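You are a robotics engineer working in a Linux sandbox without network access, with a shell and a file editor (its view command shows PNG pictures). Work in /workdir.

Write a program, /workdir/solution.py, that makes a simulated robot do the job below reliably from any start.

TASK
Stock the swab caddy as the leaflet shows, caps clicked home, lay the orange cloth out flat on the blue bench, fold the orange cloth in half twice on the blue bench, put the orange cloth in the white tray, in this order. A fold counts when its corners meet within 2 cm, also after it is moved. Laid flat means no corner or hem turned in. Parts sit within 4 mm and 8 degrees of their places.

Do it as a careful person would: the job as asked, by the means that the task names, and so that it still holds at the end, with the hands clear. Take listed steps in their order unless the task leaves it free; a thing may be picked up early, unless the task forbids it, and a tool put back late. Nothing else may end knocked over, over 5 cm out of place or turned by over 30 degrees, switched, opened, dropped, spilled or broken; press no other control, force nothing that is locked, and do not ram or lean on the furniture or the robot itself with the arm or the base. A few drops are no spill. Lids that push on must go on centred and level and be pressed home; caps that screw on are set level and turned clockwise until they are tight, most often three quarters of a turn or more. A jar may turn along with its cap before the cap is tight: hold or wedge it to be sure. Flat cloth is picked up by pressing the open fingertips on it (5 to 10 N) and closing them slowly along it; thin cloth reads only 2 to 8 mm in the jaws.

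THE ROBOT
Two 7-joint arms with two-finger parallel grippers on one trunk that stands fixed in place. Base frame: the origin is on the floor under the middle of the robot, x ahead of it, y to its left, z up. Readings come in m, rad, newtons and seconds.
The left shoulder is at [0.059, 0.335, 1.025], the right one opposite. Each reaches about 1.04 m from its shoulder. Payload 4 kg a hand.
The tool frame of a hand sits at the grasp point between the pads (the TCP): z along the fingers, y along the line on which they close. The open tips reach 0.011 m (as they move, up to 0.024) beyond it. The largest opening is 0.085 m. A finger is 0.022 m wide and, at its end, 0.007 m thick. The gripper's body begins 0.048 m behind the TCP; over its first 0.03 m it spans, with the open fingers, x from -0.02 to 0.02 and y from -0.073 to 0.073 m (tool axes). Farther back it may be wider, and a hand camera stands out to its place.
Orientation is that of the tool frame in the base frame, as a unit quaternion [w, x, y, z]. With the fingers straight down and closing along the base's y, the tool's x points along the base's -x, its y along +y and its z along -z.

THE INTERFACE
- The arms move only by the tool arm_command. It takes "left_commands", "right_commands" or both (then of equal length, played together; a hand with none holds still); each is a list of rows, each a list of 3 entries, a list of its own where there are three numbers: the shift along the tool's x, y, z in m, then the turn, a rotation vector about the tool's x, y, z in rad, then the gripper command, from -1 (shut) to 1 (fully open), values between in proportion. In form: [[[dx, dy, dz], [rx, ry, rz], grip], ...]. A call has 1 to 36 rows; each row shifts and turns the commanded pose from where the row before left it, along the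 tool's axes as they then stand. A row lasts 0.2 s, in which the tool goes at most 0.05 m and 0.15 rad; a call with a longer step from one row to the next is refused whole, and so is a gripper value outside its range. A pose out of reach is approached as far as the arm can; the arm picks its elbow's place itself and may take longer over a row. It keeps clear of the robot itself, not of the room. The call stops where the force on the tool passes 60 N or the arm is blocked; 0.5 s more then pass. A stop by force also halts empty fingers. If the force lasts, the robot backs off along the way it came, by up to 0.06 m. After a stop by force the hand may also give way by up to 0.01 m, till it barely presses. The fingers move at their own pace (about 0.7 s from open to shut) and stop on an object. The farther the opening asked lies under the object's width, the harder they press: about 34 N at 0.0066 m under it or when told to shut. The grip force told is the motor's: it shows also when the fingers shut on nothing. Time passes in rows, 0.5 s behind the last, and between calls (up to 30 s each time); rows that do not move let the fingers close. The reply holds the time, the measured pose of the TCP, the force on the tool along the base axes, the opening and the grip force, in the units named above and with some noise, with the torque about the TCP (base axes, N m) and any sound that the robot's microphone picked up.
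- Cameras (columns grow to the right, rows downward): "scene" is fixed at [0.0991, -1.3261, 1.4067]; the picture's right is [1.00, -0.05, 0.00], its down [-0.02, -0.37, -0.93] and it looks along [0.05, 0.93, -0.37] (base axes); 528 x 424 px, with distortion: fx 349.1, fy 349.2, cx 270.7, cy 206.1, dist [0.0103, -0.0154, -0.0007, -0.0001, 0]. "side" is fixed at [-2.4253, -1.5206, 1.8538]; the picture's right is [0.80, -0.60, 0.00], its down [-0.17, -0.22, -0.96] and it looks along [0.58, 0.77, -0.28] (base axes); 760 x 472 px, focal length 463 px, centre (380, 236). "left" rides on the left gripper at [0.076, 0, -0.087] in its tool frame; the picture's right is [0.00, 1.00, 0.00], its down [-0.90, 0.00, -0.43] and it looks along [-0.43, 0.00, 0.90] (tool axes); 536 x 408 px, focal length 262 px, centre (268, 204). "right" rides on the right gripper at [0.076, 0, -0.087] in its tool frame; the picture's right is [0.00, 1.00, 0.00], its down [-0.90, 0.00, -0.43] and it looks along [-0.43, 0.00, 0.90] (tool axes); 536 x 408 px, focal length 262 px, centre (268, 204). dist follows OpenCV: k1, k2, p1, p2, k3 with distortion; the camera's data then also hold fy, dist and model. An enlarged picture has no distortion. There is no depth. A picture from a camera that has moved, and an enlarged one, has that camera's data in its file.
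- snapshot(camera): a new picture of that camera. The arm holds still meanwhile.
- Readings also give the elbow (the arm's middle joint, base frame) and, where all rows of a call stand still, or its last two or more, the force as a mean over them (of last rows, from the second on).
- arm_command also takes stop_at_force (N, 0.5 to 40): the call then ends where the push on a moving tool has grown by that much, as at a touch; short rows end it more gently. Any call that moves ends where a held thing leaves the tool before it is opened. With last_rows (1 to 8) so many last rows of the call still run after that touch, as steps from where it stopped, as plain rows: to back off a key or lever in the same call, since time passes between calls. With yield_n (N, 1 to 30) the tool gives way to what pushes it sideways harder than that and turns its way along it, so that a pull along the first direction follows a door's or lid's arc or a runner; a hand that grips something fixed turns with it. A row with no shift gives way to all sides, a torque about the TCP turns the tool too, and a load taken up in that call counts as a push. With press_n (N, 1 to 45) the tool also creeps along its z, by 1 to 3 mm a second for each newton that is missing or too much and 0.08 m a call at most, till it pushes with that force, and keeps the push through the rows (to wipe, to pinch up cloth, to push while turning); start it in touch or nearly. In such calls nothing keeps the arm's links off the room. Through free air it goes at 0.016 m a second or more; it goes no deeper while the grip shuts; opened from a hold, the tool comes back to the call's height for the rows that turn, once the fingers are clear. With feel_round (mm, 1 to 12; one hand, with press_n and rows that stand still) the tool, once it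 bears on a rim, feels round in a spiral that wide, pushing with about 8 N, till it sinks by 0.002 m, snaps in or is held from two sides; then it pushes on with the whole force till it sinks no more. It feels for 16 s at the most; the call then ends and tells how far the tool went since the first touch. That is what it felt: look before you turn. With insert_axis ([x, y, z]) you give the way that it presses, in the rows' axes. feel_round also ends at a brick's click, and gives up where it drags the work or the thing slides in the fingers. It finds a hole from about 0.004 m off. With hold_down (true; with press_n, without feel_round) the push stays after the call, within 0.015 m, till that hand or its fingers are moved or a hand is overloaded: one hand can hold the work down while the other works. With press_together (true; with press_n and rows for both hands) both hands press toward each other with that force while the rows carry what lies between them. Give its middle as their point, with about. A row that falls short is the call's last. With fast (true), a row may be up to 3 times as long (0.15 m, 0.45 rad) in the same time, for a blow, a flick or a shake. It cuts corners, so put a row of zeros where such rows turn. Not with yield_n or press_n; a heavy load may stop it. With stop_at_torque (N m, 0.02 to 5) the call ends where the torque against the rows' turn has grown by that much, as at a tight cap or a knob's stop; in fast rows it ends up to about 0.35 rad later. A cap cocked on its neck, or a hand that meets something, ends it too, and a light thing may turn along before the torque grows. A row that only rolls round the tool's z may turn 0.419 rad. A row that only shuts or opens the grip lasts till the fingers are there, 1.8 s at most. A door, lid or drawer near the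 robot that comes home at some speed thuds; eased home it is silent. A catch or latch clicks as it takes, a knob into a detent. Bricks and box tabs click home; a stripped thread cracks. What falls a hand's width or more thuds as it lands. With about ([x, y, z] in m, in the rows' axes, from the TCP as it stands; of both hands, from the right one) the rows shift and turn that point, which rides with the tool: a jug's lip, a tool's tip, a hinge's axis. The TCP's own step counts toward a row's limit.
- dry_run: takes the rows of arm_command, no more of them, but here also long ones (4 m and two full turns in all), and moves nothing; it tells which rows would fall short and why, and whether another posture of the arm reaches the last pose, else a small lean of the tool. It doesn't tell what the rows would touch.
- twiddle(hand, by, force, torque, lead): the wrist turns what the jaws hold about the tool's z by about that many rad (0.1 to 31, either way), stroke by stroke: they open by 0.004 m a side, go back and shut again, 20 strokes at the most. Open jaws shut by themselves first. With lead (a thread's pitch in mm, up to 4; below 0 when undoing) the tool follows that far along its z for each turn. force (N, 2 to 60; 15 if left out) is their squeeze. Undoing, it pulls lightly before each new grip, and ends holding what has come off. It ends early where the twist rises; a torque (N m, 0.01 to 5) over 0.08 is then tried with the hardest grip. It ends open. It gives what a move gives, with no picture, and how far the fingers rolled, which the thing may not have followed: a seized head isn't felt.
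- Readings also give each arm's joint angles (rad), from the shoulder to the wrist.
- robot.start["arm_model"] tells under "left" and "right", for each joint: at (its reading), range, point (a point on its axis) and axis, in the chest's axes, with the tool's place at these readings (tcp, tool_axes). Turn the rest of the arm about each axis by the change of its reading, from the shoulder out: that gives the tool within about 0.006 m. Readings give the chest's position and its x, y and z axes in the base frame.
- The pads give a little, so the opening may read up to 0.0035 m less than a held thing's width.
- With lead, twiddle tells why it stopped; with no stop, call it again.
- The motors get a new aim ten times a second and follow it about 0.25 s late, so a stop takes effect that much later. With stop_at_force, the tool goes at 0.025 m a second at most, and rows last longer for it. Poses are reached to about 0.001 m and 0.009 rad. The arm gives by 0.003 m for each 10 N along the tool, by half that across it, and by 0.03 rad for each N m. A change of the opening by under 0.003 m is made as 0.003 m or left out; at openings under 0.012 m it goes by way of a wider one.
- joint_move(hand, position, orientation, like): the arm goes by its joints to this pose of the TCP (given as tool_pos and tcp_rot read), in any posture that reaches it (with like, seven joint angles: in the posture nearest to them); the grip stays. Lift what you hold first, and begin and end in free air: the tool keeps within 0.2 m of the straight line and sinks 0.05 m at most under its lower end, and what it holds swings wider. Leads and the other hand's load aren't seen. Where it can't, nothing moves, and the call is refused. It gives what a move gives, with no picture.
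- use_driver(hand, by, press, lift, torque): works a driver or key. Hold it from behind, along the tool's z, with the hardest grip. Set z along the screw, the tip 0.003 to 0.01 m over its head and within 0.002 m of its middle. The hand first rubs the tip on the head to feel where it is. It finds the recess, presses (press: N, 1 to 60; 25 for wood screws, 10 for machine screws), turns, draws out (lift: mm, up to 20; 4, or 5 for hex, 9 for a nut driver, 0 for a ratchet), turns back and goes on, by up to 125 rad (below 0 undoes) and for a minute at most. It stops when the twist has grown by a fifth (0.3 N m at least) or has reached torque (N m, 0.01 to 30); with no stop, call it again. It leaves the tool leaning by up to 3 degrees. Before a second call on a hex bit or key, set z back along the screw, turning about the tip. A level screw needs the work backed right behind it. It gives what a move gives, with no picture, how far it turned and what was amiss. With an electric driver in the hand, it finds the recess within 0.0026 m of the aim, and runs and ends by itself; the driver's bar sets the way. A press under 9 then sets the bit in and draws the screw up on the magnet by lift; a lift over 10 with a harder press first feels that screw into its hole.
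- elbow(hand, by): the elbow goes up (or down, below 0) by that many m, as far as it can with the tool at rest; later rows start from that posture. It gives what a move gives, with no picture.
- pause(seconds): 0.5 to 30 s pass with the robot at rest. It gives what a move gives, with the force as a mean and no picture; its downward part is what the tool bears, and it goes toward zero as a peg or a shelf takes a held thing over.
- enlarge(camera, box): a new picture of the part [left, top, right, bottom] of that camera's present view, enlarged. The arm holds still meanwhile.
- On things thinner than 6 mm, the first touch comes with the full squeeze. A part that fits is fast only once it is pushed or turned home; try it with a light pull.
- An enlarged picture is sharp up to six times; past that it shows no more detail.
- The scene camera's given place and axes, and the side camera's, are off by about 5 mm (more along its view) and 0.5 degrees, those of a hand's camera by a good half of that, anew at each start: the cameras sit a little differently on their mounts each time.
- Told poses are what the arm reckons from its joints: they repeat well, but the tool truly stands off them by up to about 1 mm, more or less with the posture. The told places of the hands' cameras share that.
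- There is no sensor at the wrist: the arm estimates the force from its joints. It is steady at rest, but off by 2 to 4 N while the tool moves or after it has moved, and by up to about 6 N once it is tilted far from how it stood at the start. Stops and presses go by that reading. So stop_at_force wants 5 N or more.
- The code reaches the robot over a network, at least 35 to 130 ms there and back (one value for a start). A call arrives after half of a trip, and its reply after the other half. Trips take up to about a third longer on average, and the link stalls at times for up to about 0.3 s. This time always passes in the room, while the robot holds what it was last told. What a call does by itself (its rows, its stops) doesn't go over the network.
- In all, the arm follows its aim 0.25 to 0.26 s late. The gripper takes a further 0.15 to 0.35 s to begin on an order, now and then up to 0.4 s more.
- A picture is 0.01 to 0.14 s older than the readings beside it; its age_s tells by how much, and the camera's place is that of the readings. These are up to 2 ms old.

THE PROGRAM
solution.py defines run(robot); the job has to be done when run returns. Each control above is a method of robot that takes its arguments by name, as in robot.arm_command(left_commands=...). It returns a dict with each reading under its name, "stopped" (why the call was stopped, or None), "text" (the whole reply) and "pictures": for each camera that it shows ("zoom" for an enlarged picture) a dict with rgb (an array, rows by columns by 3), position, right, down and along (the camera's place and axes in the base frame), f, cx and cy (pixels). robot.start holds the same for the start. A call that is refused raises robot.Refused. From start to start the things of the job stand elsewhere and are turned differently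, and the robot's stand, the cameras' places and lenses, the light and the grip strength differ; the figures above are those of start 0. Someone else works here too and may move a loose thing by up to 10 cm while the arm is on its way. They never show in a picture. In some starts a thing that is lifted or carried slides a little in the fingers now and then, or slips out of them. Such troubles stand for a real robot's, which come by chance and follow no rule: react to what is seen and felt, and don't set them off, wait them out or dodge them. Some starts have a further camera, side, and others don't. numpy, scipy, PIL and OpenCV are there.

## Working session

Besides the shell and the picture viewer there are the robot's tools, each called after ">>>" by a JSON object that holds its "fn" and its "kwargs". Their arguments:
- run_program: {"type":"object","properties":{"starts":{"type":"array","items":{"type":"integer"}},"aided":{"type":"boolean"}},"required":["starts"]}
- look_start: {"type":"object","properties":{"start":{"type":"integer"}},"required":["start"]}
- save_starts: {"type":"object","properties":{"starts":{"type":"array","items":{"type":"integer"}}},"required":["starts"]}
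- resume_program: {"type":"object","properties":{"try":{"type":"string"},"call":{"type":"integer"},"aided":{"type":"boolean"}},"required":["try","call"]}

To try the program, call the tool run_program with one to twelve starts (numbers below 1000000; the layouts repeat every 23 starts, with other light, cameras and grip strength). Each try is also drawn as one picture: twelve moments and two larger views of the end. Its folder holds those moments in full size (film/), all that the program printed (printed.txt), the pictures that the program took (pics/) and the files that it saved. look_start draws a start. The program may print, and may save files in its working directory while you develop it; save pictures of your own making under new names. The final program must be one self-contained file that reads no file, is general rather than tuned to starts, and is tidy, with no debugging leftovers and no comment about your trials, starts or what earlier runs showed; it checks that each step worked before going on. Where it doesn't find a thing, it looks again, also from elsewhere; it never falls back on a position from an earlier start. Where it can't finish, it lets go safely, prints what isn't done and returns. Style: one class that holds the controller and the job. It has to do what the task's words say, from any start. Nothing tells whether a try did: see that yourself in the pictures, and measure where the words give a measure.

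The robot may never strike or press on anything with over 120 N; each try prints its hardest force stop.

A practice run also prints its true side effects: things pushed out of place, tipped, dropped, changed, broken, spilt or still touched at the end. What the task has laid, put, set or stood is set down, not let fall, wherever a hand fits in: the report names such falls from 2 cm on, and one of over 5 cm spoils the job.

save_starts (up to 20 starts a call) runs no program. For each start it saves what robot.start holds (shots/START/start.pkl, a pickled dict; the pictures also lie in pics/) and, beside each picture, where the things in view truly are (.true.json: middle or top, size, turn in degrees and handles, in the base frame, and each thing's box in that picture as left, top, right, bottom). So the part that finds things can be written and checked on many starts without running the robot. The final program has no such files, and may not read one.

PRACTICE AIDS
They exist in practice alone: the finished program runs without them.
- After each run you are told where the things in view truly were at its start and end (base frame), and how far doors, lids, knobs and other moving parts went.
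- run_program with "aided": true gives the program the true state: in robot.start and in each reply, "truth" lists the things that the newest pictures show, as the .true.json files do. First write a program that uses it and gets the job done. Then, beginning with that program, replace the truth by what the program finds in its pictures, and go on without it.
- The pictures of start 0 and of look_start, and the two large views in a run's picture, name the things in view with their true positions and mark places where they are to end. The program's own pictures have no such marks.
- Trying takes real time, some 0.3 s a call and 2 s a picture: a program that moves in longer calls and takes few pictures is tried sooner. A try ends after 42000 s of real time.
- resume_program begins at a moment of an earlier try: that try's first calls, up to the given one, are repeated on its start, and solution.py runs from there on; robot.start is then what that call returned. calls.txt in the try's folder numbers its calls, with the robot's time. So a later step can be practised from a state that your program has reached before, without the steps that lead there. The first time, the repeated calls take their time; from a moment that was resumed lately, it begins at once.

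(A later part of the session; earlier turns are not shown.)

```bash
cd /workdir && cat src/3_cloth.py src/4_robot.py src/9_end.py src/dev.py
```

```text
# ---------------------------------------------------------------- the cloth and the tray

CLOTH_SIDE = 0.3
OUTLINE_STEP = 0.002
CORNER_HOLD = 0.04
PINCH_OPENING = 0.048
FINGER_HALF = 0.011
OVERHANG = 0.017
MARGIN = 0.025
COMB = ((-0.11, 0.1, 5), (0.0, 0.08, 5), (0.12, 0.08, 8))
LAY_IN = np.array([(0.06, 0.2, 45), (0.07, 0.147, 45), (0.027, 0.1, 45), (-0.008, 0.055, 40), (-0.024, 0.02, 35)])
EDGE_LEAN = 55
EDGE_OPENING = 0.05
TRAY_HALF = (0.11, 0.105)
TRAY_HEIGHT = 0.025


def cross(a, b):
    return a[..., 0] * b[..., 1] - a[..., 1] * b[..., 0]


def orange_mask(rgb):
    r, g, b = np.moveaxis(cv2.GaussianBlur(np.float32(rgb), (0, 0), 0.8) + 1, -1, 0)
    return (r > 1.25 * b) & (r > 80) & (g - b > 0.12 * (r - b)) & ((g - b < 0.7 * (r - b)) | (r > 245))


def outline_of(view, mask, z):
    """The outline of the mask's largest patch on this plane, anticlockwise in even steps, or None."""
    contours = cv2.findContours(cv2.morphologyEx(np.uint8(mask), cv2.MORPH_OPEN, np.ones((2, 2))),
                                cv2.RETR_EXTERNAL, cv2.CHAIN_APPROX_NONE)[0]
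    contour = max(contours, key=cv2.contourArea, default=[])
    if len(contour) < 60:
        return None
    points = on_plane(view, ndimage.gaussian_filter1d(contour[:, 0] + 0.0, 1.0, axis=0, mode="wrap"), z)[:, :2]
    points = points if area_of(points) > 0 else points[::-1]
    run = np.r_[0.0, np.cumsum(length(np.roll(points, -1, 0) - points))]
    steps = np.arange(0.0, run[-1], OUTLINE_STEP)
    return np.stack([np.interp(steps, run[:-1], points[:, axis], period=run[-1]) for axis in (0, 1)], -1)


def area_of(outline):
    return cross(outline, np.roll(outline, -1, 0)).sum() / 2


def centre_of(outline):
    ahead = np.roll(outline, -1, 0)
    return cross(outline, ahead) @ (outline + ahead) / (6 * area_of(outline))


def find_corners(outline):
    """The outline's outward corners, each with its index, tip, inward direction and angle."""
    ahead, behind = (unit(np.roll(outline, -steps, 0) - outline) for steps in (10, -10))
    angles = np.degrees(np.arctan2(cross(ahead, behind), (ahead * behind).sum(1))) % 360
    corners = []
    for index in np.flatnonzero((angles == ndimage.minimum_filter1d(angles, 21, mode="wrap")) & (angles < 140)):
        edges = [np.take(outline, index + way * np.arange(4, 28), 0, mode="wrap") for way in (1, -1)]
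        ways = [unit(edge[12:].mean(0) - edge[:12].mean(0)) for edge in edges]
        corners.append(SimpleNamespace(index=index, tip=outline[index], inward=unit(ways[0] + ways[1]),
                                       angle=angle_between(*ways) % 360))
    return [corner for corner in corners if corner.angle < 150]


def find_sides(outline):
    """The outline's long straight sides: their ends in anticlockwise order, inward bearing and how like a hem each is."""
    vertices = cv2.approxPolyDP(np.float32(outline), 0.012, True)[:, 0]
    spans = np.roll(vertices, -1, 0) - vertices
    sides = []
    for index in np.flatnonzero(length(spans) > 0.12):
        along, inward = turned(outline - vertices[index], -bearing(spans[index])).T
        share = along / length(spans[index])
        points = outline[(np.abs(share - 0.5) < 0.42) & (np.abs(inward) < 0.02)]
        axis = np.linalg.svd(points - points.mean(0), full_matrices=False)[2][0]
        way = axis * np.sign(axis @ spans[index])
        run = (outline[(np.abs(share - 0.5) < 0.6) & (np.abs(inward) < 0.025)] - points.mean(0)) @ way
        turns = [abs(angle_between(spans[index + step - 1], spans[(index + step) % len(spans)]) - 90) for step in (0, 1)]
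        sides.append(SimpleNamespace(
            ends=points.mean(0) + np.outer([run.min(), run.max()], way), way=bearing(turned(way, 90)), length=np.ptp(run),
            flaw=abs(np.ptp(run) - CLOTH_SIDE) + 0.001 * np.minimum(turns, 30).sum() + 3 * cross(points, way).std()))
    return sides


def side_facing(sides, way):
    """The side whose inward bearing is nearest to this one."""
    side = max(sides, key=lambda side: heading(side.way) @ heading(way), default=None)
    if side is None or heading(side.way) @ heading(way) < 0.5:
        raise Setback("the cloth has no straight side there")
    return side


def fit_rectangle(outline):
    """The corners of the least rectangle round an outline, anticlockwise from the near left one."""
    box = np.float64(cv2.boxPoints(cv2.minAreaRect(np.float32(outline))))
    box = box if area_of(box) > 0 else box[::-1]
    return np.roll(box, -np.argmax(box[:, 1] - box[:, 0]), 0)


def shows_bench(view, points):
    r, g, b = np.moveaxis(sample(view, view.rgb, points), -1, 0)
    return (b > 1.1 * r) & (b > g) & (b > 90)


def find_bench_edge(view, bench):
    """The x at which the blue top begins."""
    xs = np.arange(0.35, 0.8, 0.002)
    blue = shows_bench(view, at_height(grid(xs, np.linspace(-0.3, 0.3, 31)), bench)).reshape(len(xs), -1).mean(1)
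    return xs[np.argmax(np.cumsum(0.3 - blue))] + 0.002


def fit_corners(outline):
    """Where the lines along the outline's four sides meet, in the order of the corners of its rectangle."""
    box = fit_rectangle(outline)
    marks = np.linspace(box, np.roll(box, -1, 0), 6)[[1, 4]]
    starts, ends = outline[length(marks[..., None, :] - outline).argmin(-1)]
    ways, before = ends - starts, np.roll(ends - starts, 1, 0)
    return starts + ways * (cross(np.roll(starts, 1, 0) - starts, before) / (cross(ways, before) + 1e-12))[:, None]


def gaps_to(outline, points):
    return length(points[..., None, :] - outline).min(-1)


def curled_corners(outline):
    """Which corners of the open cloth fall short of where its sides meet."""
    return np.flatnonzero(gaps_to(outline, fit_corners(outline)) > 0.0075)


def has_shape(outline, folds, slack=0.0):
    """Whether the outline is that of the cloth halved so many times, with nothing turned in or sticking out."""
    corners = fit_corners(outline)
    border = np.linspace(corners, np.roll(corners, -1, 0), 12)
    halved = np.array([folds > 0, folds > 0, folds > 1, folds > 1])
    misses = np.sort(length(border[-1] - border[0])) - (CLOTH_SIDE - 0.002) / (1 + halved)
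    return ((np.abs(misses) < np.where(halved, 0.012, 0.017) + slack / 3).all()
            and gaps_to(outline, border).max() < 0.014 + slack)


def is_packet(outline):
    """Whether the outline is that of the cloth folded twice, also where it does not lie level."""
    box = fit_rectangle(outline)
    return area_of(outline) > 0.2 * CLOTH_SIDE ** 2 and length(box - np.roll(box, 1, 0)).max() < CLOTH_SIDE / 2 + 0.025


def find_tray(view, bench):
    """The tray's pose (x, y, height of its rim and yaw) where the picture shows it pale on blue, or None."""
    r, _, b = np.moveaxis(np.float32(view.rgb) + 1, -1, 0)
    tint = np.where(above_fingers(view) & ~orange_mask(view.rgb), r / b, np.nan)
    step, z = 0.003, bench + TRAY_HEIGHT
    xs, ys, ticks = np.arange(0.4, 1.1, step), np.arange(-0.7, 0.1, step), step * np.arange(-60, 61)
    plan = sample(view, tint, at_height(grid(xs, ys), z)).reshape(len(xs), -1)
    blue = np.nanpercentile(plan, 30)
    pale = np.float32(np.nan_to_num(2 * ramp((plan - blue) / (1 - blue), 0.35, 0.65) - 1))
    best_score, best = 0.45, None
    for yaw in np.arange(0, 180, 3):
        beyond = (np.abs(turned(grid(ticks, ticks), -yaw)) - TRAY_HALF).max(1).reshape(len(ticks), -1)
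        kernel = np.float32(-np.sign(beyond) * (np.abs(beyond) < 0.012))
        scores = cv2.filter2D(pale, -1, kernel / np.abs(kernel).sum(), borderType=cv2.BORDER_CONSTANT)
        row, column = np.unravel_index(scores.argmax(), scores.shape)
        if scores.max() > best_score:
            best_score, best = scores.max(), np.array([xs[row], ys[column], z, yaw])
    return best


class Job:
    """The controller of both arms and the job that they do."""

    def __init__(self, robot):
        self.robot = robot
        self.state = robot.start
        self.opening = {hand: FULL_OPENING for hand in HANDS}
        self.mount = {hand: np.zeros(6) for hand in HANDS}
        self.steps_done = 0
        self.clicked = False
        self.caddy = None
        self.grey = None
        self.bench = None
        self.loose = []
        self.holders = []
        self.stocked = []
        self.held = None
        self.tray = None
        self.front = None
        self.lead = 0.0
        self.spreads = []
        self.flipped = dict.fromkeys(HANDS, False)

    # ------------------------------------------------------------ moving

    def pose(self, hand):
        w, x, y, z = self.state[hand + "_tcp_rot"]
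        spin, *lean = attitude_of(Rotation.from_quat([x, y, z, w]))
        return np.array(self.state[hand + "_tool_pos"]), np.r_[spin_along(heading(spin), hand, self.flipped[hand]), lean]

    def row(self, hand, shift=(0, 0, 0), turn=(0, 0, 0)):
        grip = float(np.clip(2 * self.opening[hand] / FULL_OPENING - 1, -1, 1))
        return [[float(value) for value in shift], [float(value) for value in turn], grip]

    def play(self, rows, **options):
        """Plays the rows of one or both hands; False if the call was stopped."""
        for first in range(0, len(next(iter(rows.values()))), 36):
            commands = {hand + "_commands": rows[hand][first:first + 36] for hand in rows}
            self.state = self.robot.arm_command(**commands, **options)
            self.clicked = self.clicked or "snap" in str(self.state.get("heard"))
            if self.state["stopped"]:
                return False
        return True

    def move_both(self, *stages, step=0.04, **options):
        """Moves through stages, each of which gives some hands a position and an attitude."""
        poses = {hand: self.pose(hand) for stage in stages for hand in stage}
        rows = {hand: [] for hand in poses}
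        for stage in stages:
            goals = {**poses, **stage}
            count = max(max(length(np.subtract(goals[hand][0], poses[hand][0])) / step,
                            length(goals[hand][1] - poses[hand][1]) / min(7.5, 250 * step), 1) for hand in poses)
            count = int(np.ceil(count))
            for hand in poses:
                shift = np.subtract(goals[hand][0], poses[hand][0]) / count
                turns = [rotation_of(angles) for angles in np.linspace(poses[hand][1], goals[hand][1], count + 1)]
                rows[hand] += [self.row(hand, before.inv().apply(shift), (before.inv() * after).as_rotvec())
                               for before, after in zip(turns, turns[1:])]
            poses = goals
        return self.play(rows, **options)

    def reach(self, *stages, **options):
        """Moves through stages one by one; a setback if a hand does not get there or the cloth that it holds slips."""
        holding = [hand for hand in HANDS if self.has_cloth(hand)]
        for stage in stages:
            for hand, (_, angles) in stage.items():
                if max(length(angles[1:]), length(self.pose(hand)[1][1:])) > 28:
                    self.splay(hand)
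            for _ in range(2):
                self.move_both(stage, **options)
                if not all(self.has_cloth(hand) for hand in holding):
                    raise Setback("the cloth slipped")
                if all(length(self.pose(hand)[0] - position) < 0.008 for hand, (position, _) in stage.items()):
                    break
            else:
                raise Setback("a hand did not get to its place")

    def splay(self, hand):
        """Swings the elbow outward, so that the wrist does not pass through straight as the fingers lean forward."""
        position, angles = self.pose(hand)
        line = unit(position - WRIST_BEHIND_TCP * rotation_of(angles).apply(UP) - shoulder(hand))
        arm, top = (way - (way @ line) * line for way in (self.state[hand + "_elbow"] - shoulder(hand), UP))
        drop = arm[2] - heading(ELBOW_SWING)[0] * length(arm) * length(top)
        if drop > 0.012 and SIDE[hand] * np.cross(arm, top) @ line > 0:
            self.state = self.robot.elbow(hand=hand, by=-float(drop))

    def move(self, hand, *poses, **options):
        return self.move_both(*[{hand: pose} for pose in poses], **options)

    def shift(self, hand, offset, **options):
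        position, angles = self.pose(hand)
        return self.move(hand, (position + offset, angles), **options)

    def feel(self, hand, position, angles, force=TOUCH_FORCE):
        """Moves slowly toward a pose; False if the hand met something on the way."""
        return self.move(hand, (position, angles), step=0.005, stop_at_force=force)

    def travel(self, hand, position, angles, over):
        """Goes to a pose by way of a height that clears whatever stands on the bench."""
        here, now = self.pose(hand)
        way = [within_reach(hand, at_height(point, over), turn)
               for point, turn in ((here, now), (position, angles)) if point[2] < over - 0.005]
        return self.move(hand, *way, (position, angles))

    def set_opening(self, hands, opening):
        self.opening.update({hand: opening for hand in hands})
        self.play({hand: [self.row(hand)] for hand in hands})

    def get_ready(self, hand, flipped=False):
        """Brings the hand before its shoulder, its camera ahead or, with the wrist flipped, outward."""
        position, angles = [0.48, 0.3 * SIDE[hand], 1.02], attitude(60 * SIDE[hand] * flipped, 10, 0)
        x, y, z, w = rotation_of(angles).as_quat().tolist()
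        for _ in range(2):
            try:
                self.state = self.robot.joint_move(hand=hand, position=position, orientation=[w, x, y, z],
                                                   like=WRIST_FLIPPED if flipped else ELBOW_UP)
                self.flipped[hand] = flipped
                return
            except self.robot.Refused:
                self.move(hand, (position + 0.05 * UP, angles))

    def park(self, *hands, flipped=True):
        """Takes the hands up and back before their shoulders."""
        poses = {hand: self.pose(hand) for hand in hands}
        low = {hand: within_reach(hand, at_height(position, self.bench + 0.22), angles)
               for hand, (position, angles) in poses.items() if position[2] < self.bench + 0.2}
        if low:
            self.move_both(low)
        for hand in hands:
            self.get_ready(hand, flipped)

    # ------------------------------------------------------------ looking

    def look(self, hand, target=None, radius=None):
        """A picture from the hand at rest, enlarged around the target if there is one."""
        self.state = self.robot.pause(seconds=0.5)
        if target is None:
            return view_of(self.robot.snapshot(camera=hand)["pictures"][hand], self.mount[hand])
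        position, angles = self.pose(hand)
        local = rotation_of(angles).inv().apply(target - position) - CAMERA_IN_TOOL
        c, s = heading(CAMERA_PITCH)
        depth = local @ [-s, 0, c]
        half = np.clip(262 * radius / depth, 34, 204) * np.array([536 / 408, 1])
        middle = np.clip([268, 204] + 262 * np.array([local[1], local @ [-c, 0, -s]]) / depth, half, [536, 408] - half)
        box = [int(round(value)) for value in np.r_[middle - half, middle + half]]
        return view_of(self.robot.enlarge(camera=hand, box=box)["pictures"]["zoom"], self.mount[hand])


    # ------------------------------------------------------------ the job

    def give_up(self):
        """Sets down whatever the hands still hold."""
        self.put_down()
        for hand in HANDS:
            if self.opening[hand] == 0 and self.state[hand + "_opening"] > 0.005:
                position, angles = self.pose(hand)
                self.feel(hand, at_height(position, self.bench), angles)
                self.release(hand)

    def run(self):
        try:
            self.stock_caddy()
            self.do_cloth()
        except (Unfinished, self.robot.Refused) as reason:
            print(f"Not done: {', '.join(STEPS[self.steps_done:])} ({reason})")
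            self.give_up()
        if self.bench is not None:
            self.park(*HANDS)


def run(robot):
    Job(robot).run()


# ======================= development harness =======================
import pickle as _pk, sys as _sys, time as _time, functools as _ft, traceback as _tb
np.set_printoptions(precision=4, suppress=True, linewidth=200)
_LOG = open('log.txt', 'w', buffering=1)
_STACK = []
def _fmt(v):
    if isinstance(v, SimpleNamespace):
        if hasattr(v, 'rgb'): return '<view>'
        return '{' + ' '.join(f'{k}={_fmt(x)}' for k, x in vars(v).items()) + '}'
    if isinstance(v, np.ndarray): return np.array2string(v, precision=4).replace('\n', '') if v.size < 13 else f'<{v.shape}>'
    if isinstance(v, (tuple, list)): return '(' + ', '.join(map(_fmt, v)) + ')' if len(v) < 13 else f'<{len(v)} items>'
    if isinstance(v, dict): return '<pic>' if 'rgb' in v else '{' + ' '.join(f'{k}:{_fmt(x)}' for k, x in v.items()) + '}'
    if isinstance(v, (float, np.floating)): return f'{v:.4g}'
    if callable(v): return '<f>'
    return str(v)
def note(*a): print('  ' * len(_STACK) + ' '.join(map(_fmt, a)), file=_LOG)
class _Proxy:
    def __init__(s, robot): s._r = robot; s.start = robot.start; s.Refused = robot.Refused; s.n = DEV.get('first', 0); s.truth = robot.start.get('truth'); s.job = None
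    def __getattr__(s, name):
        def call(**k):
            r = getattr(s._r, name)(**k); s.n += 1
            if r.get('truth'): s.truth = r['truth']
            if name in ('snapshot', 'enlarge'):
                p = r['pictures']['zoom' if name == 'enlarge' else k['camera']]; tag = '%04d_%s' % (s.n, _STACK[-1] if _STACK else 'top')
                _pk.dump(dict(pic=p, truth=r.get('truth'), cam=k['camera'], job={a: b for a, b in vars(s.job).items() if a != 'robot' and a != 'state'}, state={a: b for a, b in s.job.state.items() if a != 'pictures'}), open(tag + '.pkl', 'wb'))
                note('#%d' % s.n, 'pic', tag); DEV.get('on_pic', lambda *a: 0)(s, r)
            elif name != 'pause' and 'time' in r:
                hs = [h for h in HANDS if h + '_commands' in k or k.get('hand') == h]
                note('#%d' % s.n, 't%.1f' % r['time'], *['%s %s F%s op %.4f' % (h[0], r[h + '_tool_pos'], r[h + '_force'], r[h + '_opening']) for h in hs],
                     *['%s=%s' % (a, _fmt(b)) for a, b in k.items() if a in ('stop_at_force', 'press_n', 'feel_round')], ('STOP ' + r['stopped'][:70]) if r['stopped'] else '', ('HEARD ' + str(r['heard'])) if r.get('heard') else '', *['SHORT ' + l[:6] + l[l.find('(row'):][:110] for l in r['text'].split('\n') if 'out of reach' in l or 'fell short' in l], *(['Q' + str(np.round(r[h + '_joint angles'], 1)) for h in hs] if DEV.get('joints') else []))
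            return r
        return call
def _trace(f, name):
    @_ft.wraps(f)
    def g(*a, **k):
        note('>', name, *[x for x in a if not isinstance(x, Job)]); _STACK.append(name)
        try: r = f(*a, **k)
        finally: _STACK.pop()
        note('<', name, r); DEV.get('after_' + name, lambda *a: 0)(r, *a); return r
    return g
def _trace1(f, name):
    def g(*a, **k):
        r = f(*a, **k); note('=', name, [x for x in a if isinstance(x, (str, bool))], r); return r
    return g
DEV = {}
def _install():
    quiet = {'pose', 'row', 'play', 'move', 'move_both', 'shift', 'feel', 'travel', 'set_opening', 'look', 'seat', 'obstacles', 'hold_position', 'room', 'holds', 'note_grip', 'tell_colours', 'cloth_mask', 'cloth_outline', 'has_cloth', 'park','lane','fingertips','abreast','plan_pair', 'pinch_angles', 'run', '__init__'} | DEV.get('quiet', set())
    for n, f in list(vars(Job).items()):
        if callable(f) and n not in quiet: setattr(Job, n, _trace(f, n))
    for n in ['fit_caddy', 'find_part', 'find_rim', 'find_held'] + DEV.get('loud', []): globals()[n] = _trace1(globals()[n], n)
def run(robot):
    _install(); p = _Proxy(robot); job = Job(p); p.job = job
    try: DEV.get('main', Job.run)(job)
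    except Exception:
        note(_tb.format_exc())
```

```bash
cd /workdir && cat src/6_cloth.py
```

```text
    # ------------------------------------------------------------ seeing the cloth

    def cloth_mask(self, view):
        """The cloth's pixels, without the caddy whose yellow is near its colour."""
        mask = np.uint8(orange_mask(view.rgb))
        block = from_caddy(self.caddy, grid([-1, 1], [-1, 1]) * np.add(CADDY_HALF, 0.006))
        cv2.fillConvexPoly(mask, cv2.convexHull(np.int32(project(view, np.r_[block, block - CADDY_HEIGHT * UP]))), 0)
        return mask

    def cloth_outline(self, view):
        return outline_of(view, self.cloth_mask(view), self.bench + 0.002)

    def overview(self, hand, y):
        """A picture from high above this part of the bench."""
        self.move(hand, ([0.59, y, self.bench + 0.37], attitude(SIDE[hand] * max(SIDE[hand] * y - 0.1, 0) * 70, 18, 0)))
        return self.look(hand)

    def see_cloth(self):
        """The cloth's outline from above, with the hands clear of it; the tray and the bench are noted on the way."""
        self.opening.update(left=FULL_OPENING, right=FULL_OPENING)
        self.park(*HANDS)
        for hand, y in (("right", -0.03), ("right", -0.35), ("left", 0.3)):
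            view = self.overview(hand, y)
            self.note_tray(view)
            self.front = self.front or find_bench_edge(view, self.bench)
            outline = self.cloth_outline(view)
            if outline is not None and area_of(outline) > 0.005 and abs(outline[:, 1].mean() - y) < 0.22:
                return outline
        raise Unfinished("the cloth was not found")

    def note_tray(self, view):
        tray = find_tray(view, self.bench)
        self.tray = self.tray if tray is None else tray
        return tray is not None

    def sight_corner(self, hand, corner):
        """A corner seen again from close above."""
        outline = self.cloth_outline(self.look(hand, at_height(corner.tip, self.bench), 0.08))
        found = [other for other in ([] if outline is None else find_corners(outline))
                 if length(other.tip - corner.tip) < 0.025 and other.inward @ corner.inward > 0.7]
        if not found:
            raise Setback("the cloth has moved")
        return min(found, key=lambda other: length(other.tip - corner.tip))

    def sight_tip(self, hand, expected):
        """Where the near hem and this hand's side of the cloth meet, seen from close by."""
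        outline = self.cloth_outline(self.look(hand, at_height(expected, self.bench), 0.08))
        if outline is not None:
            ahead, inward = ((outline - expected) * [1, -SIDE[hand]])[length(outline - expected) < 0.08].T
            side = inward[ahead > 0.025].min(initial=1.0)
            hem = ahead[inward > side + 0.01].min(initial=1.0)
            if length([hem, side]) < 0.045:
                return outline[length(outline - expected - [hem, -SIDE[hand] * side]).argmin()]
        raise Setback("the cloth's corner is not where it should be")

    def unmoved(self, hand, outline):
        """Whether this hand sees the cloth's border where the outline has it."""
        view = self.look(hand)
        seen = np.where(above_fingers(view), self.cloth_mask(view), np.nan)
        inward = 0.012 * turned(unit(np.roll(outline, -5, 0) - np.roll(outline, 5, 0)), 90)
        steps = np.subtract(*[sample(view, seen, at_height(outline + way, self.bench)) for way in (inward, -inward)])
        return np.nansum(steps) >= 0.5 * np.isfinite(steps).sum()

    def beyond_tray(self, points):
        """How far each point lies outside the tray's rim; below zero within it."""
        return np.ones(len(points)) if self.tray is None else (np.abs(to_caddy(self.tray, points)) - TRAY_HALF).max(1)

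    def is_free(self, points):
        """Whether a fingertip at these points is clear of the tray and of the caddy's board."""
        beside_board = (np.abs(to_caddy(self.caddy, points) - BOARD_MIDDLE) - BOARD_HALF).max(1)
        return min(self.beyond_tray(points).min(), beside_board.min()) > 0.015

    def lane(self, points=None):
        """The y at which a shape, by default the flat cloth, has most room between the caddy's board and the tray."""
        square = grid(*[np.linspace(-1, 1, 21)] * 2)
        square = square[np.abs(square).max(1) == 1]
        points = CLOTH_SIDE / 2 * square + [self.front + CLOTH_SIDE / 2, 0] if points is None else points

        def gaps(border):
            return (border[:, None, 1] - points[:, 1])[np.abs(border[:, None, 0] - points[:, 0]) < 0.015]

        most = gaps(from_caddy(self.caddy, BOARD_MIDDLE + square * BOARD_HALF)).min(initial=0.1)
        least = -1.0 if self.tray is None else gaps(from_caddy(self.tray, square * TRAY_HALF)).max(initial=-1.0)
        return max((most + least) / 2, min(most - 0.015, -0.025))

    # ------------------------------------------------------------ taking hold of the cloth

    def has_cloth(self, hand):
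        return self.opening[hand] == 0 and 0.0007 < self.state[hand + "_opening"] < 0.016

    def fingertips(self, hand):
        position, angles = self.pose(hand)
        return position + fingertip_depth(0.0) * rotation_of(angles).apply(UP)

    def jaw(self, hand, spot, height, lean=0.0, way=0.0):
        """The pose with the shut fingertips over a spot, the pads facing this way and the fingers leaning along it.

        The fingers turn outward as far as is needed to keep the wrist off the shoulder."""
        for way in way + SIDE[hand] * np.arange(30):
            pose = fingertips_at(at_height(spot, self.bench + height), attitude(way + SIDE[hand] * 90, lean, way))
            if overreach(hand, *pose) > WRIST_NEAREST - WRIST_REACH:
                break
        return within_reach(hand, *pose)

    def abreast(self, x, y, height, chord, lean=0.0, way=0.0):
        """Poses for both hands side by side, their fingertips a chord apart about this point."""
        return {hand: self.jaw(hand, [x, y] + SIDE[hand] * chord / 2 * heading(way + 90), height, lean, way)
                for hand in HANDS}

    def pinch(self, spot):
        """Presses the open fingertips on the cloth here, shuts them slowly along it and lifts it a little."""
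        hand = HANDS[int(spot[1] < self.lane())]
        self.park(*HANDS)
        self.opening[hand] = PINCH_OPENING
        self.reach(*[{hand: self.jaw(hand, spot, height)} for height in (0.2, 0.08)])
        self.feel(hand, *self.jaw(hand, spot, -0.005))
        rows = [self.row(hand)] * 2
        for self.opening[hand] in np.linspace(PINCH_OPENING, 0.0, 10)[1:]:
            rows.append(self.row(hand))
        self.play({hand: rows + [self.row(hand)] * 2}, press_n=7)
        self.lift(hand)
        return self.has_cloth(hand)

    def drag(self, *stages):
        """Presses the shut fingertips on the cloth at the first stage's places and draws it through the others."""
        def over(stage, height):
            return {hand: self.jaw(hand, spot, height, 0, way) for hand, (spot, way) in stage.items()}

        hands = list(stages[0])
        self.move_both(over(stages[0], 0.006), step=0.012)
        self.play({hand: [self.row(hand)] * 5 for hand in hands}, press_n=6)
        height = np.mean([self.fingertips(hand)[2] for hand in hands]) - self.bench
        self.move_both(*[over(stage, height) for stage in stages[1:]], step=0.015, press_n=6)
        self.lift(*hands)

    def drag_corner(self, hand, corner):
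        """Drags a corner under a fingertip till it juts over the bench's edge."""
        turn = -bearing(corner.inward)
        self.park(hand)
        self.opening[hand] = 0.0
        self.reach(*[{hand: self.jaw(hand, corner.tip + CORNER_HOLD * corner.inward, height, 0, -turn / 2)}
                     for height in (0.14, 0.07)])
        corner = self.sight_corner(hand, corner)
        spots = np.linspace(corner.tip + CORNER_HOLD * corner.inward, [self.front + 0.012, self.lane()], 11)
        self.drag(*[{hand: (spot, turn * (min(count / 8, 1) - 0.5))} for count, spot in enumerate(spots)])

    def slide(self, outline, hem, folds, past_edge):
        """Slides the cloth under two fingertips till this hem is the near one, so far past the edge; gives its ends."""
        turn, middle = np.clip(-hem.way, -95, 95), centre_of(outline)
        spot, now, chord = middle, -turn / 2, 0.18
        if folds:
            crease = side_facing(find_sides(outline), hem.way - 90 * folds)
            spot, now, chord = crease.ends.mean(0) + 0.01 * heading(crease.way), crease.way % 360 - 180, 0.24 - 0.06 * folds
        elif abs(turn) < 55:
            spot, now, chord = hem.ends.mean(0) + 0.055 * heading(hem.way), hem.way, max(hem.length - 0.09, 0.12)
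        goal = self.front + past_edge + (middle - hem.ends.mean(0)) @ heading(hem.way)
        stages = []
        for x, angle in np.linspace([middle[0], 0], [goal, turn], 2 + int(abs(turn) / 10)):
            y = self.lane(turned(outline[::4] - middle, angle) + [x, 0]) if stages else middle[1]
            between = [x, y] + turned(spot - middle, angle)
            stages.append({hand: (between + SIDE[hand] * chord / 2 * heading(now + angle + 90), now + angle) for hand in HANDS})
        self.park("right")
        self.opening.update(left=0.0, right=0.0)
        self.reach(*[self.abreast(*spot, height, chord, 0, now) for height in (0.14, 0.03)])
        if not all(self.unmoved(hand, outline) for hand in HANDS):
            raise Setback("the cloth has moved")
        self.drag(*stages)
        return [x, y] + turned(hem.ends - middle, turn)

    def square_up(self, outline, way, folds):
        """Slides the cloth till the hem that faces this way lies along the bench's edge; gives the outline and hem."""
        for _ in range(6):
            hem = side_facing(find_sides(outline), way)
            if abs(hem.way) < 15 and hem.ends[:, 0].min() > self.front + 0.006:
                return outline, hem
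            left, right = self.slide(outline, hem, folds, MARGIN)
            outline, way = self.see_cloth(), bearing(turned(right - left, 90))
        raise Setback("the cloth did not come to the bench's edge")

    def present(self, outline, way, folds):
        """Slides the cloth till the hem that faces this way juts over the bench's edge; gives that hem's ends."""
        return self.slide(*self.square_up(outline, way, folds), folds, -OVERHANG)

    def grip_edge(self, ys):
        """Takes the jutting hem by its faces at each hand's y, the lower finger rising along the bench's edge."""
        x, ahead = self.front - 0.003, heading(EDGE_LEAN)[0] / 2
        self.reach({hand: self.jaw(hand, [x - 0.025, y], 0.0, EDGE_LEAN) for hand, y in ys.items()})
        self.move_both({hand: self.jaw(hand, [x + ahead * EDGE_OPENING, y], 0.0, EDGE_LEAN) for hand, y in ys.items()},
                       step=0.015)
        rows = {hand: [] for hand in ys}
        for hand in ys:
            back = rotation_of(self.pose(hand)[1]).inv().apply([-ahead * EDGE_OPENING / 5, 0.0, 0.0002])
            for self.opening[hand] in np.linspace(EDGE_OPENING, 0.0, 6)[1:]:
                rows[hand].append(self.row(hand, back))
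        self.play({hand: rows[hand] + [self.row(hand)] * 3 for hand in ys})
        if not all(self.has_cloth(hand) for hand in ys):
            self.let_go_hem(*ys)
            raise Setback("the cloth was not gripped")

    def come_to_edge(self, ys):
        """Brings the open fingers to just above the bench's edge at each hand's y."""
        self.opening.update(left=EDGE_OPENING, right=EDGE_OPENING)
        self.park(*HANDS)
        self.reach(*[{hand: self.jaw(hand, [self.front - 0.03, y], height, lean) for hand, y in ys.items()}
                     for height, lean in ((0.16, 10), (0.06, EDGE_LEAN - 10))])

    def take_hem(self, ends, insets):
        """Takes the jutting hem so far in from each hand's end; gives how deep it lies between the fingers."""
        ends = {hand: end for hand, end in zip(HANDS, ends) if hand in insets}
        ys = {hand: end[1] - SIDE[hand] * insets[hand] for hand, end in ends.items()}
        self.come_to_edge(ys)
        tips = np.array([self.sight_tip(hand, end) for hand, end in ends.items() if len(ends) == 1 or insets[hand] < 0.04])
        if gaps_to(np.array(list(ends.values())), tips).max() > 0.025:
            raise Setback("the cloth has moved")
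        self.grip_edge(ys)
        return np.mean([self.fingertips(hand)[0] for hand in ys]) - tips[:, 0].mean()

    def hang(self, ends, insets):
        """Lifts the cloth by its jutting hem and combs it; gives how far apart the fingertips are and how deep in."""
        chord, depth = ends[0, 1] - ends[1, 1] - sum(insets.values()), self.take_hem(ends, insets)
        aside = (insets["right"] - insets["left"]) / 2
        self.draw(chord, (0.02, 0.1, 40), (0.0, 0.33, 15), (-0.11, 0.33, 5), *COMB, aside=aside)
        return chord, depth

    # ------------------------------------------------------------ letting go of the cloth

    def lift(self, *hands):
        self.move_both({hand: within_reach(hand, self.pose(hand)[0] + 0.06 * UP, self.pose(hand)[1]) for hand in hands},
                       step=0.015)

    def release(self, *hands):
        """Opens the fingers and lifts them off the cloth."""
        self.set_opening(hands, EDGE_OPENING)
        self.lift(*hands)

    def let_go_hem(self, *hands, aside=0.0):
        """Opens the leaning fingers by raising the upper one, and draws them off the hem: so far outward, then back."""
        rows = {hand: [] for hand in hands}
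        for hand in hands:
            rise = [0.0, 0.003 * np.sign(rotation_of(self.pose(hand)[1]).apply([0.0, 1.0, 0.0])[2]), 0.0]
            for count, self.opening[hand] in enumerate(np.linspace(0.014, 0.038, 5)):
                rows[hand] += [self.row(hand, rise)] if count else [self.row(hand)] * 3
        self.play(rows)
        poses = {hand: self.pose(hand) for hand in hands}
        stages = [{}, {}, {}, {}]
        for hand, (position, angles) in poses.items():
            outward, _, along = rotation_of(angles).apply(np.eye(3))
            beside = position + aside * (outward + UP / 5)
            stages[0][hand] = (position + beside) / 2 + aside / 10 * UP, angles
            stages[1][hand] = beside, angles
            stages[2][hand] = beside - 0.035 * along, angles
            stages[3][hand] = within_reach(hand, beside + at_height(-0.03 * unit(along[:2]), 0.16), angles * [1, 0.2, 0.2])
        if aside:
            self.move_both(*stages[:2], step=0.006)
        self.move_both(*stages[2:], step=0.02)

    def put_down(self):
        """Hangs whatever the hands hold of the cloth, combs it and lays it down with its lowest part nearest."""
        holding = [hand for hand in HANDS if self.has_cloth(hand)]
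        if not holding:
            return
        self.park(*[hand for hand in HANDS if hand not in holding])
        chord = length(self.fingertips(holding[0]) - self.fingertips(holding[-1]))
        drop = 0.44 - 0.4 * chord
        for hand in holding:
            self.splay(hand)
        for x, height, lean in ((0.05, drop, 10), (-0.11, drop, 5), *COMB, (drop - 0.06, 0.04, 20)):
            poses = self.abreast(self.front + x, self.lane(), height, chord, lean)
            self.move_both({hand: poses[hand] for hand in holding}, step=0.02)
        self.release(*holding)
        self.lead = 0.0

    # ------------------------------------------------------------ laying the cloth flat

    def draw(self, chord, *points, aside=0.0):
        """Carries the held hem level along the lane, through points given by way past the edge, height and lean."""
        self.reach(*[self.abreast(self.front + x, self.lane() + aside, height, chord, lean) for x, height, lean in points],
                   step=0.02)

    def shake_out(self, outline):
        """Lifts the cloth by its top layer near a corner that stands out sideways, so that its folds fall open."""
        middle = centre_of(outline)
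        across = np.linalg.svd(outline - middle, full_matrices=False)[2][1]
        corners = sorted(find_corners(outline), key=lambda corner: -abs((corner.tip - middle) @ across))
        spots = [corner.tip + 0.055 * corner.inward for corner in corners]
        for spot in [spot for spot in spots if self.is_free(spot[None])][:2] + [middle]:
            if self.pinch(spot):
                return self.put_down()

    def open_up(self, outline):
        """Lifts the heap by a corner and draws it up over the bench's edge, so that its lowest corner lies clear."""
        hand = "right"
        corners = [corner for corner in find_corners(outline) if abs(bearing(corner.inward)) < 140
                   and self.is_free(np.linspace(corner.tip + CORNER_HOLD * corner.inward, [self.front, self.lane()], 12))]
        if not corners:
            return self.shake_out(outline)
        self.drag_corner(hand, min(corners, key=lambda corner: corner.angle + abs(bearing(corner.inward)) / 6))
        outline = self.see_cloth()
        x, y = outline[outline[:, 0] < outline[:, 0].min() + 0.015].mean(0)
        if x > self.front - 0.003:
            raise Setback("the corner does not jut over the edge")
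        self.come_to_edge({hand: y})
        self.grip_edge({hand: y})
        self.reach({hand: self.jaw(hand, [self.front + 0.03, y], 0.1, 40)}, step=0.02)
        self.put_down()

    def lay_flat(self, outline):
        """One round of laying the cloth out: by its best hem if it lies mostly open, else by a corner."""
        spread = area_of(outline) / CLOTH_SIDE ** 2
        patience = 1 if spread < 0.6 else 3
        if len(self.spreads) >= patience and spread < self.spreads[-patience] + 0.033:
            self.spreads = []
            return self.shake_out(outline)
        self.spreads.append(spread)
        hidden = max(0.9 - spread, 0.02)
        hem = min((side for side in find_sides(outline) if side.length > 0.17),
                  key=lambda side: side.flaw + hidden * abs(side.way - self.lead) / 200, default=None)
        if hidden > 0.35 or hem is None or not self.is_free(np.linspace(hem.ends, centre_of(outline), 8)[2:].reshape(-1, 2)):
            return self.open_up(outline)
        sure, unsure = HANDS if hem.ends[0, 0] < hem.ends[1, 0] else HANDS[::-1]
        ends = self.present(outline, hem.way, 0)
        span = ends[0, 1] - ends[1, 1]
        insets = dict.fromkeys(HANDS, FINGER_HALF)
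        if span < CLOTH_SIDE - 0.02:
            insets = {sure: 0.016, unsure: min(CLOTH_SIDE - span + FINGER_HALF, span - 0.14)}
        chord, _ = self.hang(ends, insets)
        self.draw(chord, (0.3, 0.05, 10), (0.33, 0.02, 10), aside=(insets["right"] - insets["left"]) / 2)
        self.release(*HANDS)
        self.lead = 90 * np.sign(insets["left"] - insets["right"])

    def hold_down(self, hand):
        self.play({hand: [self.row(hand)] * 8}, press_n=9, hold_down=True)

    def smooth(self, outline):
        """Strokes each curled corner outward and presses it flat, while the other hand holds the cloth down."""
        def over(hand, inset, height):
            inward = unit(corners.mean(0) - tips[hand])
            return {hand: self.jaw(hand, tips[hand] + inset * inward, height, 30, bearing(inward * np.sign(inward[0])))}

        outline, _ = self.square_up(outline, 0, 0)
        corners = fit_corners(outline)
        self.opening.update(left=0.0, right=0.0)
        self.park("right")
        for index in curled_corners(outline):
            hand, holder = HANDS[::-1] if index in (1, 2) else HANDS
            tips = {hand: corners[index], holder: corners[index - 2]}
            self.reach({**over(hand, 0.07, 0.12), **over(holder, 0.07, 0.12)})
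            if not any(self.unmoved(each, outline) for each in HANDS):
                raise Setback("the cloth has moved")
            self.reach({**over(hand, 0.07, 0.03), **over(holder, 0.07, 0.03)})
            self.move_both(over(holder, 0.07, 0.007), step=0.015)
            self.hold_down(holder)
            self.move_both(over(hand, 0.07, 0.022), over(hand, 0.022, 0.011), step=0.008)
            self.hold_down(hand)
            self.lift(*HANDS)

    # ------------------------------------------------------------ folding the cloth and putting it away

    def fold(self, outline, folds):
        """Folds the cloth in half: trails the far hem onto the bench and brings the held one back on top of it."""
        sides = [side for side in find_sides(outline) if not folds or side.length < 0.2]
        ends = self.present(outline, side_facing(sides, -45 * folds).way, folds)
        chord, depth = self.hang(ends, dict.fromkeys(HANDS, FINGER_HALF))
        self.draw(chord, (0.28, 0.09, 25), (0.235, 0.113, 25), (0.18, 0.11, 27), (0.128, 0.085, 35))
        ends = [self.sight_tip(hand, np.array([self.front + 0.05, self.lane() + SIDE[hand] * (chord / 2 + FINGER_HALF)]))
                for hand in HANDS]
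        way = bearing(ends[0] - ends[1]) - 90
        goal = np.mean(ends, 0) + (depth + 0.005 * folds) * heading(way)
        self.reach(self.abreast(*goal + 0.02 * heading(way), 0.045, chord, 50, way),
                   self.abreast(*goal, 0.014 + 0.003 * folds, chord, EDGE_LEAN, way), step=0.012)
        self.let_go_hem(*HANDS, aside=0.024)

    def over_tray(self, chord, along, height, lean):
        """Poses for both hands over the tray, the left one turned and leaned toward it to lengthen its reach."""
        way = (self.tray[3] + 50) % 90 - 50
        way -= np.clip(way + 25, -8, 8)
        twist = np.clip(-42 - way, -35, 0)
        left, right = (self.tray[:2] + turned([along, y], way) for y in (chord / 2 + 0.0003 * twist, -chord / 2))
        return {"left": self.jaw("left", left, height + 0.004, 1.25 * lean, way + twist),
                "right": self.jaw("right", right, height, lean, way)}

    def way_into_tray(self, chord):
        """The stages that lay the held cloth into the tray, as near to its middle as the left arm reaches."""
        for short in np.arange(0.0, 0.045, 0.005):
            stages = [self.over_tray(chord, *point) for point in LAY_IN - [short, 0, 0]]
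            if all(overreach("left", *stage["left"]) < -0.005 for stage in stages):
                break
        return stages

    def put_away(self, outline):
        """Takes the folded cloth by two corners and lays it flat into the tray, its far side first."""
        self.locate_tray()
        ends = self.present(outline, 0, 2)
        insets = {"left": FINGER_HALF, "right": 0.016}
        chord = ends[0, 1] - ends[1, 1] - sum(insets.values())
        self.take_hem(ends, insets)
        self.draw(chord, (0.03, 0.1, 45), (0.08, 0.2, 45))
        self.reach(self.way_into_tray(chord)[0], step=0.025)
        self.note_tray(self.look("right"))
        self.reach(*self.way_into_tray(chord), step=0.015)
        self.let_go_hem(*HANDS)

    def centre_in_tray(self, outline):
        """Slides the folded cloth under a fingertip off the tray's wall and into its middle."""
        start = centre_of(outline)
        ahead = 0.035 * unit(self.tray[:2] - start)
        self.park("right")
        self.opening["right"] = 0.0
        self.reach(*[{"right": self.jaw("right", start + ahead, height)} for height in (0.14, 0.04)])
        self.drag(*[{"right": (spot + ahead, 0)} for spot in (start, self.tray[:2])])

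    def locate_tray(self):
        """Looks at the tray from above, and along the bench for it if it is not there."""
        for y in ([] if self.tray is None else [self.tray[1]]) + [-0.35, -0.6, -0.1]:
            if self.note_tray(self.overview("right", y)):
                return
        raise Unfinished("the tray was not found")

    def do_cloth(self):
        """Looks at the cloth before each step and goes on from the last state that it is seen to have reached."""
        folds, smoothed, centred = 0, False, False
        for _ in range(30):
            outline = self.see_cloth()
            beyond = self.beyond_tray(outline)
            in_tray = folds == 2 and is_packet(outline) and beyond.mean() < -0.01
            if in_tray and beyond.max() < (0.005 if centred else -0.008):
                return
            reached = [count for count in range(folds + 1) if has_shape(outline, count) and beyond.min() > -0.005]
            self.steps_done = 2 + min(reached, default=-1)
            try:
                if in_tray and not centred:
                    self.centre_in_tray(outline)
                    centred = True
                elif not smoothed and has_shape(outline, 0, 0.025) and len(curled_corners(outline)):
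                    self.smooth(outline)
                    smoothed = True
                elif not reached:
                    folds, smoothed, centred = 0, False, False
                    self.lay_flat(outline)
                elif reached[0] < 2:
                    folds, self.spreads = reached[0] + 1, [1.0]
                    self.fold(outline, reached[0])
                else:
                    self.put_away(outline)
            except Setback:
                self.put_down()
        raise Unfinished("the cloth is not folded in the tray")
```

```bash
cd /workdir && cat x_cl.py x1.py x_drop.py x_fail.py cs.sh s.sh; ls runs | tail -20
```

```text
def C(job, tag='', snap=None):
    if snap: job.robot.snapshot(camera=snap)
    for t in job.robot.truth or []:
        if t['name']=='orange cloth':
            note('TRUE',tag,str(np.round(np.array(t['own_corners'])*1000-[0,0,740]).astype(int).tolist()).replace(' ',''),'open',t['lies_open'],'top',round(t['top_z']*1000-740), {k:v for k,v in t.items() if k not in ('name','centre','corners','top_z','own_corners','lies_open','box')} or '')
            return np.array(t['own_corners'])
def adopt(job):
    for h in HANDS: job.opening[h]=job.state[h+'_opening'] if job.state[h+'_grip_force']<5 else 0.0
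    job.bench=0.74
def shot(job,hand,target,radius,tag):
    _STACK.append(tag); v=job.look(hand,np.array(target),radius); _STACK.pop(); return C(job,tag)
def pairs(c,P):
    note('PAIRS',*['%.0f/%.0f'%(1000*length((c[i]-c[j])[:2]),1000*length(c[i]-c[j])) for i,j in P])
def sides(job,c,tag,ks):
    job.park(*HANDS)
    for k in ks:
        h='right' if c[k][1]<0 else 'left'; a=attitude(-40*SIDE[h],50); tg=at_height(c[k],0.75)
        job.move(h,within_reach(h,viewpoint(tg,a,0.3,130),a)); shot(job,h,tg,0.06,tag); job.park(h)
def pretend(job,stocked=True):
    job.bench=0.74; job.caddy=np.array([.81,.29,.782,0.]); job.stocked=list(LEAFLET) if stocked else []; job.holders=[(np.array([-0.21,-0.086]),0.076),(np.array([-0.21,-0.032]),0.076)]
def after_see(o,job):
    c=C(job,'seen')
    if c is not None and o is not None and has_shape(o,2): pairs(c,ALL)
    if o is not None:
        b=fit_corners(o); note('NOTE area %.3f'%(area_of(o)/0.09),'sides',np.round(1000*length(b-np.roll(b,-1,0))),'gaps',np.round([1000*length(o-q).min() for q in b]),'front %.3f lane %.3f'%(job.front,job.lane()))
DEV.update(after_see_cloth=after_see)
DEV.update(after_see_beside=lambda o,job,h: C(job,'beside'), quiet={'splay','overview','beyond_tray','do_cloth','jaw','reach','draw','lift','note_tray','release'})
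ALL=[(0,1),(2,3),(0,3),(1,2),(0,2),(1,3)]
def sc(job,tag,box=[350,165,450,265]):
    _STACK.append(tag); job.robot.enlarge(camera='scene',box=box); _STACK.pop(); return C(job,tag)

_Sb=Setback.__init__
def _sb(self,*a): note('NOTE Setback',*a); _Sb(self,*a)
Setback.__init__=_sb
IDS={(0.5101, 0.1865, 1.0454, 0.4216, -0.1838, 1.0893): 0, (0.5081, 0.192, 1.0263, 0.4986, -0.2157, 1.0568): 1, (0.4884, 0.2381, 1.0351, 0.4951, -0.2249, 1.0229): 2, (0.3061, 0.5735, 1.1005, 0.499, -0.215, 1.0318): 3, (0.5261, 0.2808, 1.0385, 0.4893, -0.2364, 1.042): 4, (0.4816, 0.2514, 1.0156, 0.5088, -0.1908, 1.0381): 5, (0.4861, 0.243, 1.0594, 0.4345, -0.1501, 1.0552): 6, (0.3941, 0.6636, 1.0091, 0.5035, -0.2037, 1.0389): 7, (0.3974, 0.6621, 1.0046, 0.4277, -0.1688, 1.1019): 8, (0.4955, 0.2249, 1.0406, 0.4908, -0.2336, 1.0464): 9, (0.5017, 0.2082, 1.026, 0.4361, -0.1441, 1.0892): 10, (0.3979, 0.6606, 1.0113, 0.4348, -0.1499, 1.0968): 11, (0.5142, 0.1761, 1.0363, 0.5181, -0.1644, 1.0109): 12, (0.5093, 0.1905, 1.0414, 0.4242, -0.1774, 1.0872): 13, (0.307, 0.5763, 1.0956, 0.4311, -0.159, 1.0645): 14, (0.3087, 0.574, 1.0751, 0.4944, -0.2261, 1.0462): 15, (0.4263, 0.171, 1.0967, 0.4306, -0.1607, 1.0721): 16, (0.4841, 0.2458, 1.0231, 0.4274, -0.1703, 1.0811): 17, (0.3978, 0.6614, 1.0033, 0.5035, -0.2052, 1.0534): 18, (0.3974, 0.662, 1.0116, 0.4274, -0.1701, 1.1001): 19, (0.3101, 0.5728, 1.0569, 0.5165, -0.1694, 1.0205): 20, (0.4953, 0.2233, 1.0289, 0.4266, -0.1717, 1.0628): 21, (0.3064, 0.5764, 1.0611, 0.5076, -0.1949, 1.0124): 22}
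_ID=[]
def ID(job):
    return IDS[min(IDS,key=lambda k:length(np.subtract(k,job.robot.start['left_tool_pos']+job.robot.start['right_tool_pos'])))]
DROPS={0:{'swab':0.25,'cap':0.7},9:{'swab':0.1,'vial':0.3},11:{'torch':0.3,'tube':0.5}}
FAIL={6:('put',['left','right']),12:('after0',),13:('fold1',['left']),14:('fold0',['left','right'])}
DEV['quiet']|={'over_tray','way_into_tray','come_down'}

_carry=Job.carry
def carry(job,hand,thing,foot,angles):
    share=DROPS.get(ID(job),{}).pop(thing.kind,None)
    if share is None: return _carry(job,hand,thing,foot,angles)
    here,now=job.pose(hand); position=foot-rotation_of(angles).apply(job.held[0]); z=max(here[2]+0.07,position[2])
    job.move(hand,(at_height(here,z),now),(at_height(here+share*(position-here),z),now+share*(angles-now)),step=0.025)
    job.opening[hand]=PARTS[thing.kind].width+0.006; job.play({hand:[job.row(hand)]*4}); job.set_opening([hand],0.0)
    note('NOTE dropped',thing.kind)
    return False
Job.carry=carry
def after_survey(r,job,*a):
    for t in job.robot.truth or []:
        if t.get('tilt',0)>20: note('TRUE lying',t['name'],t['centre'],t['yaw'],t['tilt'])
    for th in job.loose:
        if th.lying: note('NOTE found',th.kind,th.foot+PARTS[th.kind].length/2*th.axis,round(bearing(th.axis)),th.score)
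def main(job):
    if ID(job) in DROPS: job.stock_caddy(); job.park(*HANDS)
    else: pretend(job,False); adopt(job); job.do_cloth(); job.park(*HANDS)
DEV.update(main=main,after_survey=after_survey); DEV['quiet']|={'best_hold','is_free'}
PH=[None]
_fold,_put,_draw,_shape=Job.fold,Job.put_away,Job.draw,has_shape
def fold(job,o,n):
    PH[0]='fold%d'%n; r=_fold(job,o,n); PH[0]='after%d'%n; PH.append(job); return r
def put(job,o): PH[0]='put'; return _put(job,o)
def draw(job,chord,*points,**k):
    f=FAIL.get(ID(job))
    if f and f[0]==PH[0]:
        del FAIL[ID(job)]; _draw(job,chord,*points[:2],**k); job.set_opening(f[1],0.03); job.play({h:[job.row(h)]*3 for h in f[1]}); job.set_opening(f[1],0.0); raise Setback('made to slip')
    return _draw(job,chord,*points,**k)
_lf=Job.shake_out
def has_shape(o,n,slack=0.0):
    if len(PH)>1 and FAIL.get(ID(PH[1]),[0])[0]==PH[0]: return False
    return _shape(o,n,slack)
def shake(job,o):
    if str(PH[0]).startswith('after'): FAIL.pop(ID(job),None)
    return _lf(job,o)
Job.fold,Job.put_away,Job.draw,Job.shake_out=fold,put,draw,shake
#!/bin/bash
# one line per attempt at a caddy step
for r in "$@"; do echo == $r; grep -E "NOTE dropped|TRUE lying|^ {0,2}> stock_part|^    < (take|insert|is_home)|^ +> (move_aside|draw_clear)|^      +< take|Unfinished:|HEARD|STOP" runs/$r/log.txt | grep -v -e stop_at_force -e "lying die" | sed -E 's/ +/ /g; s/\{kind=([a-z]+) foot=\[ ?([0-9.]{5})[0-9]* +([-0-9.]{5}).*lying=(True|False).*/\1 \2 \3 \4/; s/ left//; s/^ (#[0-9]+) .*(HEARD|STOP)/\1 \2/; s/[<>] //; s/TRUE lying //; s/True/T/g; s/False/F/g' | cut -c1-70 | awk '/stock_part/{printf "\n%s:",$2;next} {printf "%s |",$0}'; echo; done
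#!/bin/bash
# s.sh RUN [starts...]: one line per look
for d in runs/$1*; do echo "== ${d#runs/}"; grep -hE "SHORT|STOP|TRUE seen|PAIRS|Error|NOTE (Set|area)|^> (lay|fold|smo|put_a|shake|centre)|^  > (open_up|hang|shake)|Unfinished:" $d/log.txt | grep -v "stop_at_force" | sed -E 's/^ +//; s/  +/ /g; s/front.*//; s/TRUE seen //; s/NOTE //; s/<\([0-9]+, 2\)>//; s/hang \[.*/hang/; s/^(#[0-9]+) .*(SHORT|STOP)/\1 \2/; s/\. / /g; s/\.\]/]/g; s/> //; s/area [0-9.]+ sides //; s/lay_flat//' | if [ -z "$FULL" ]; then sed -E 's/^\[\[.*\]\] open/[[/'; else cat; fi | cut -c1-100 | awk '{ if ($0 ~ /^\[\[/) printf "\n%s", $0; else if (length($0)>1) printf " | %s", $0 }' | sed 's/^\[\[ //'; echo; done
069_start7
069_start8
070_start15
071_start0
071_start12
071_start15
071_start2
071_start3
071_start4
071_start5
071_start6
071_start7
071_start8
072_start0
072_start11
072_start12
072_start13
072_start14
072_start6
072_start9
```

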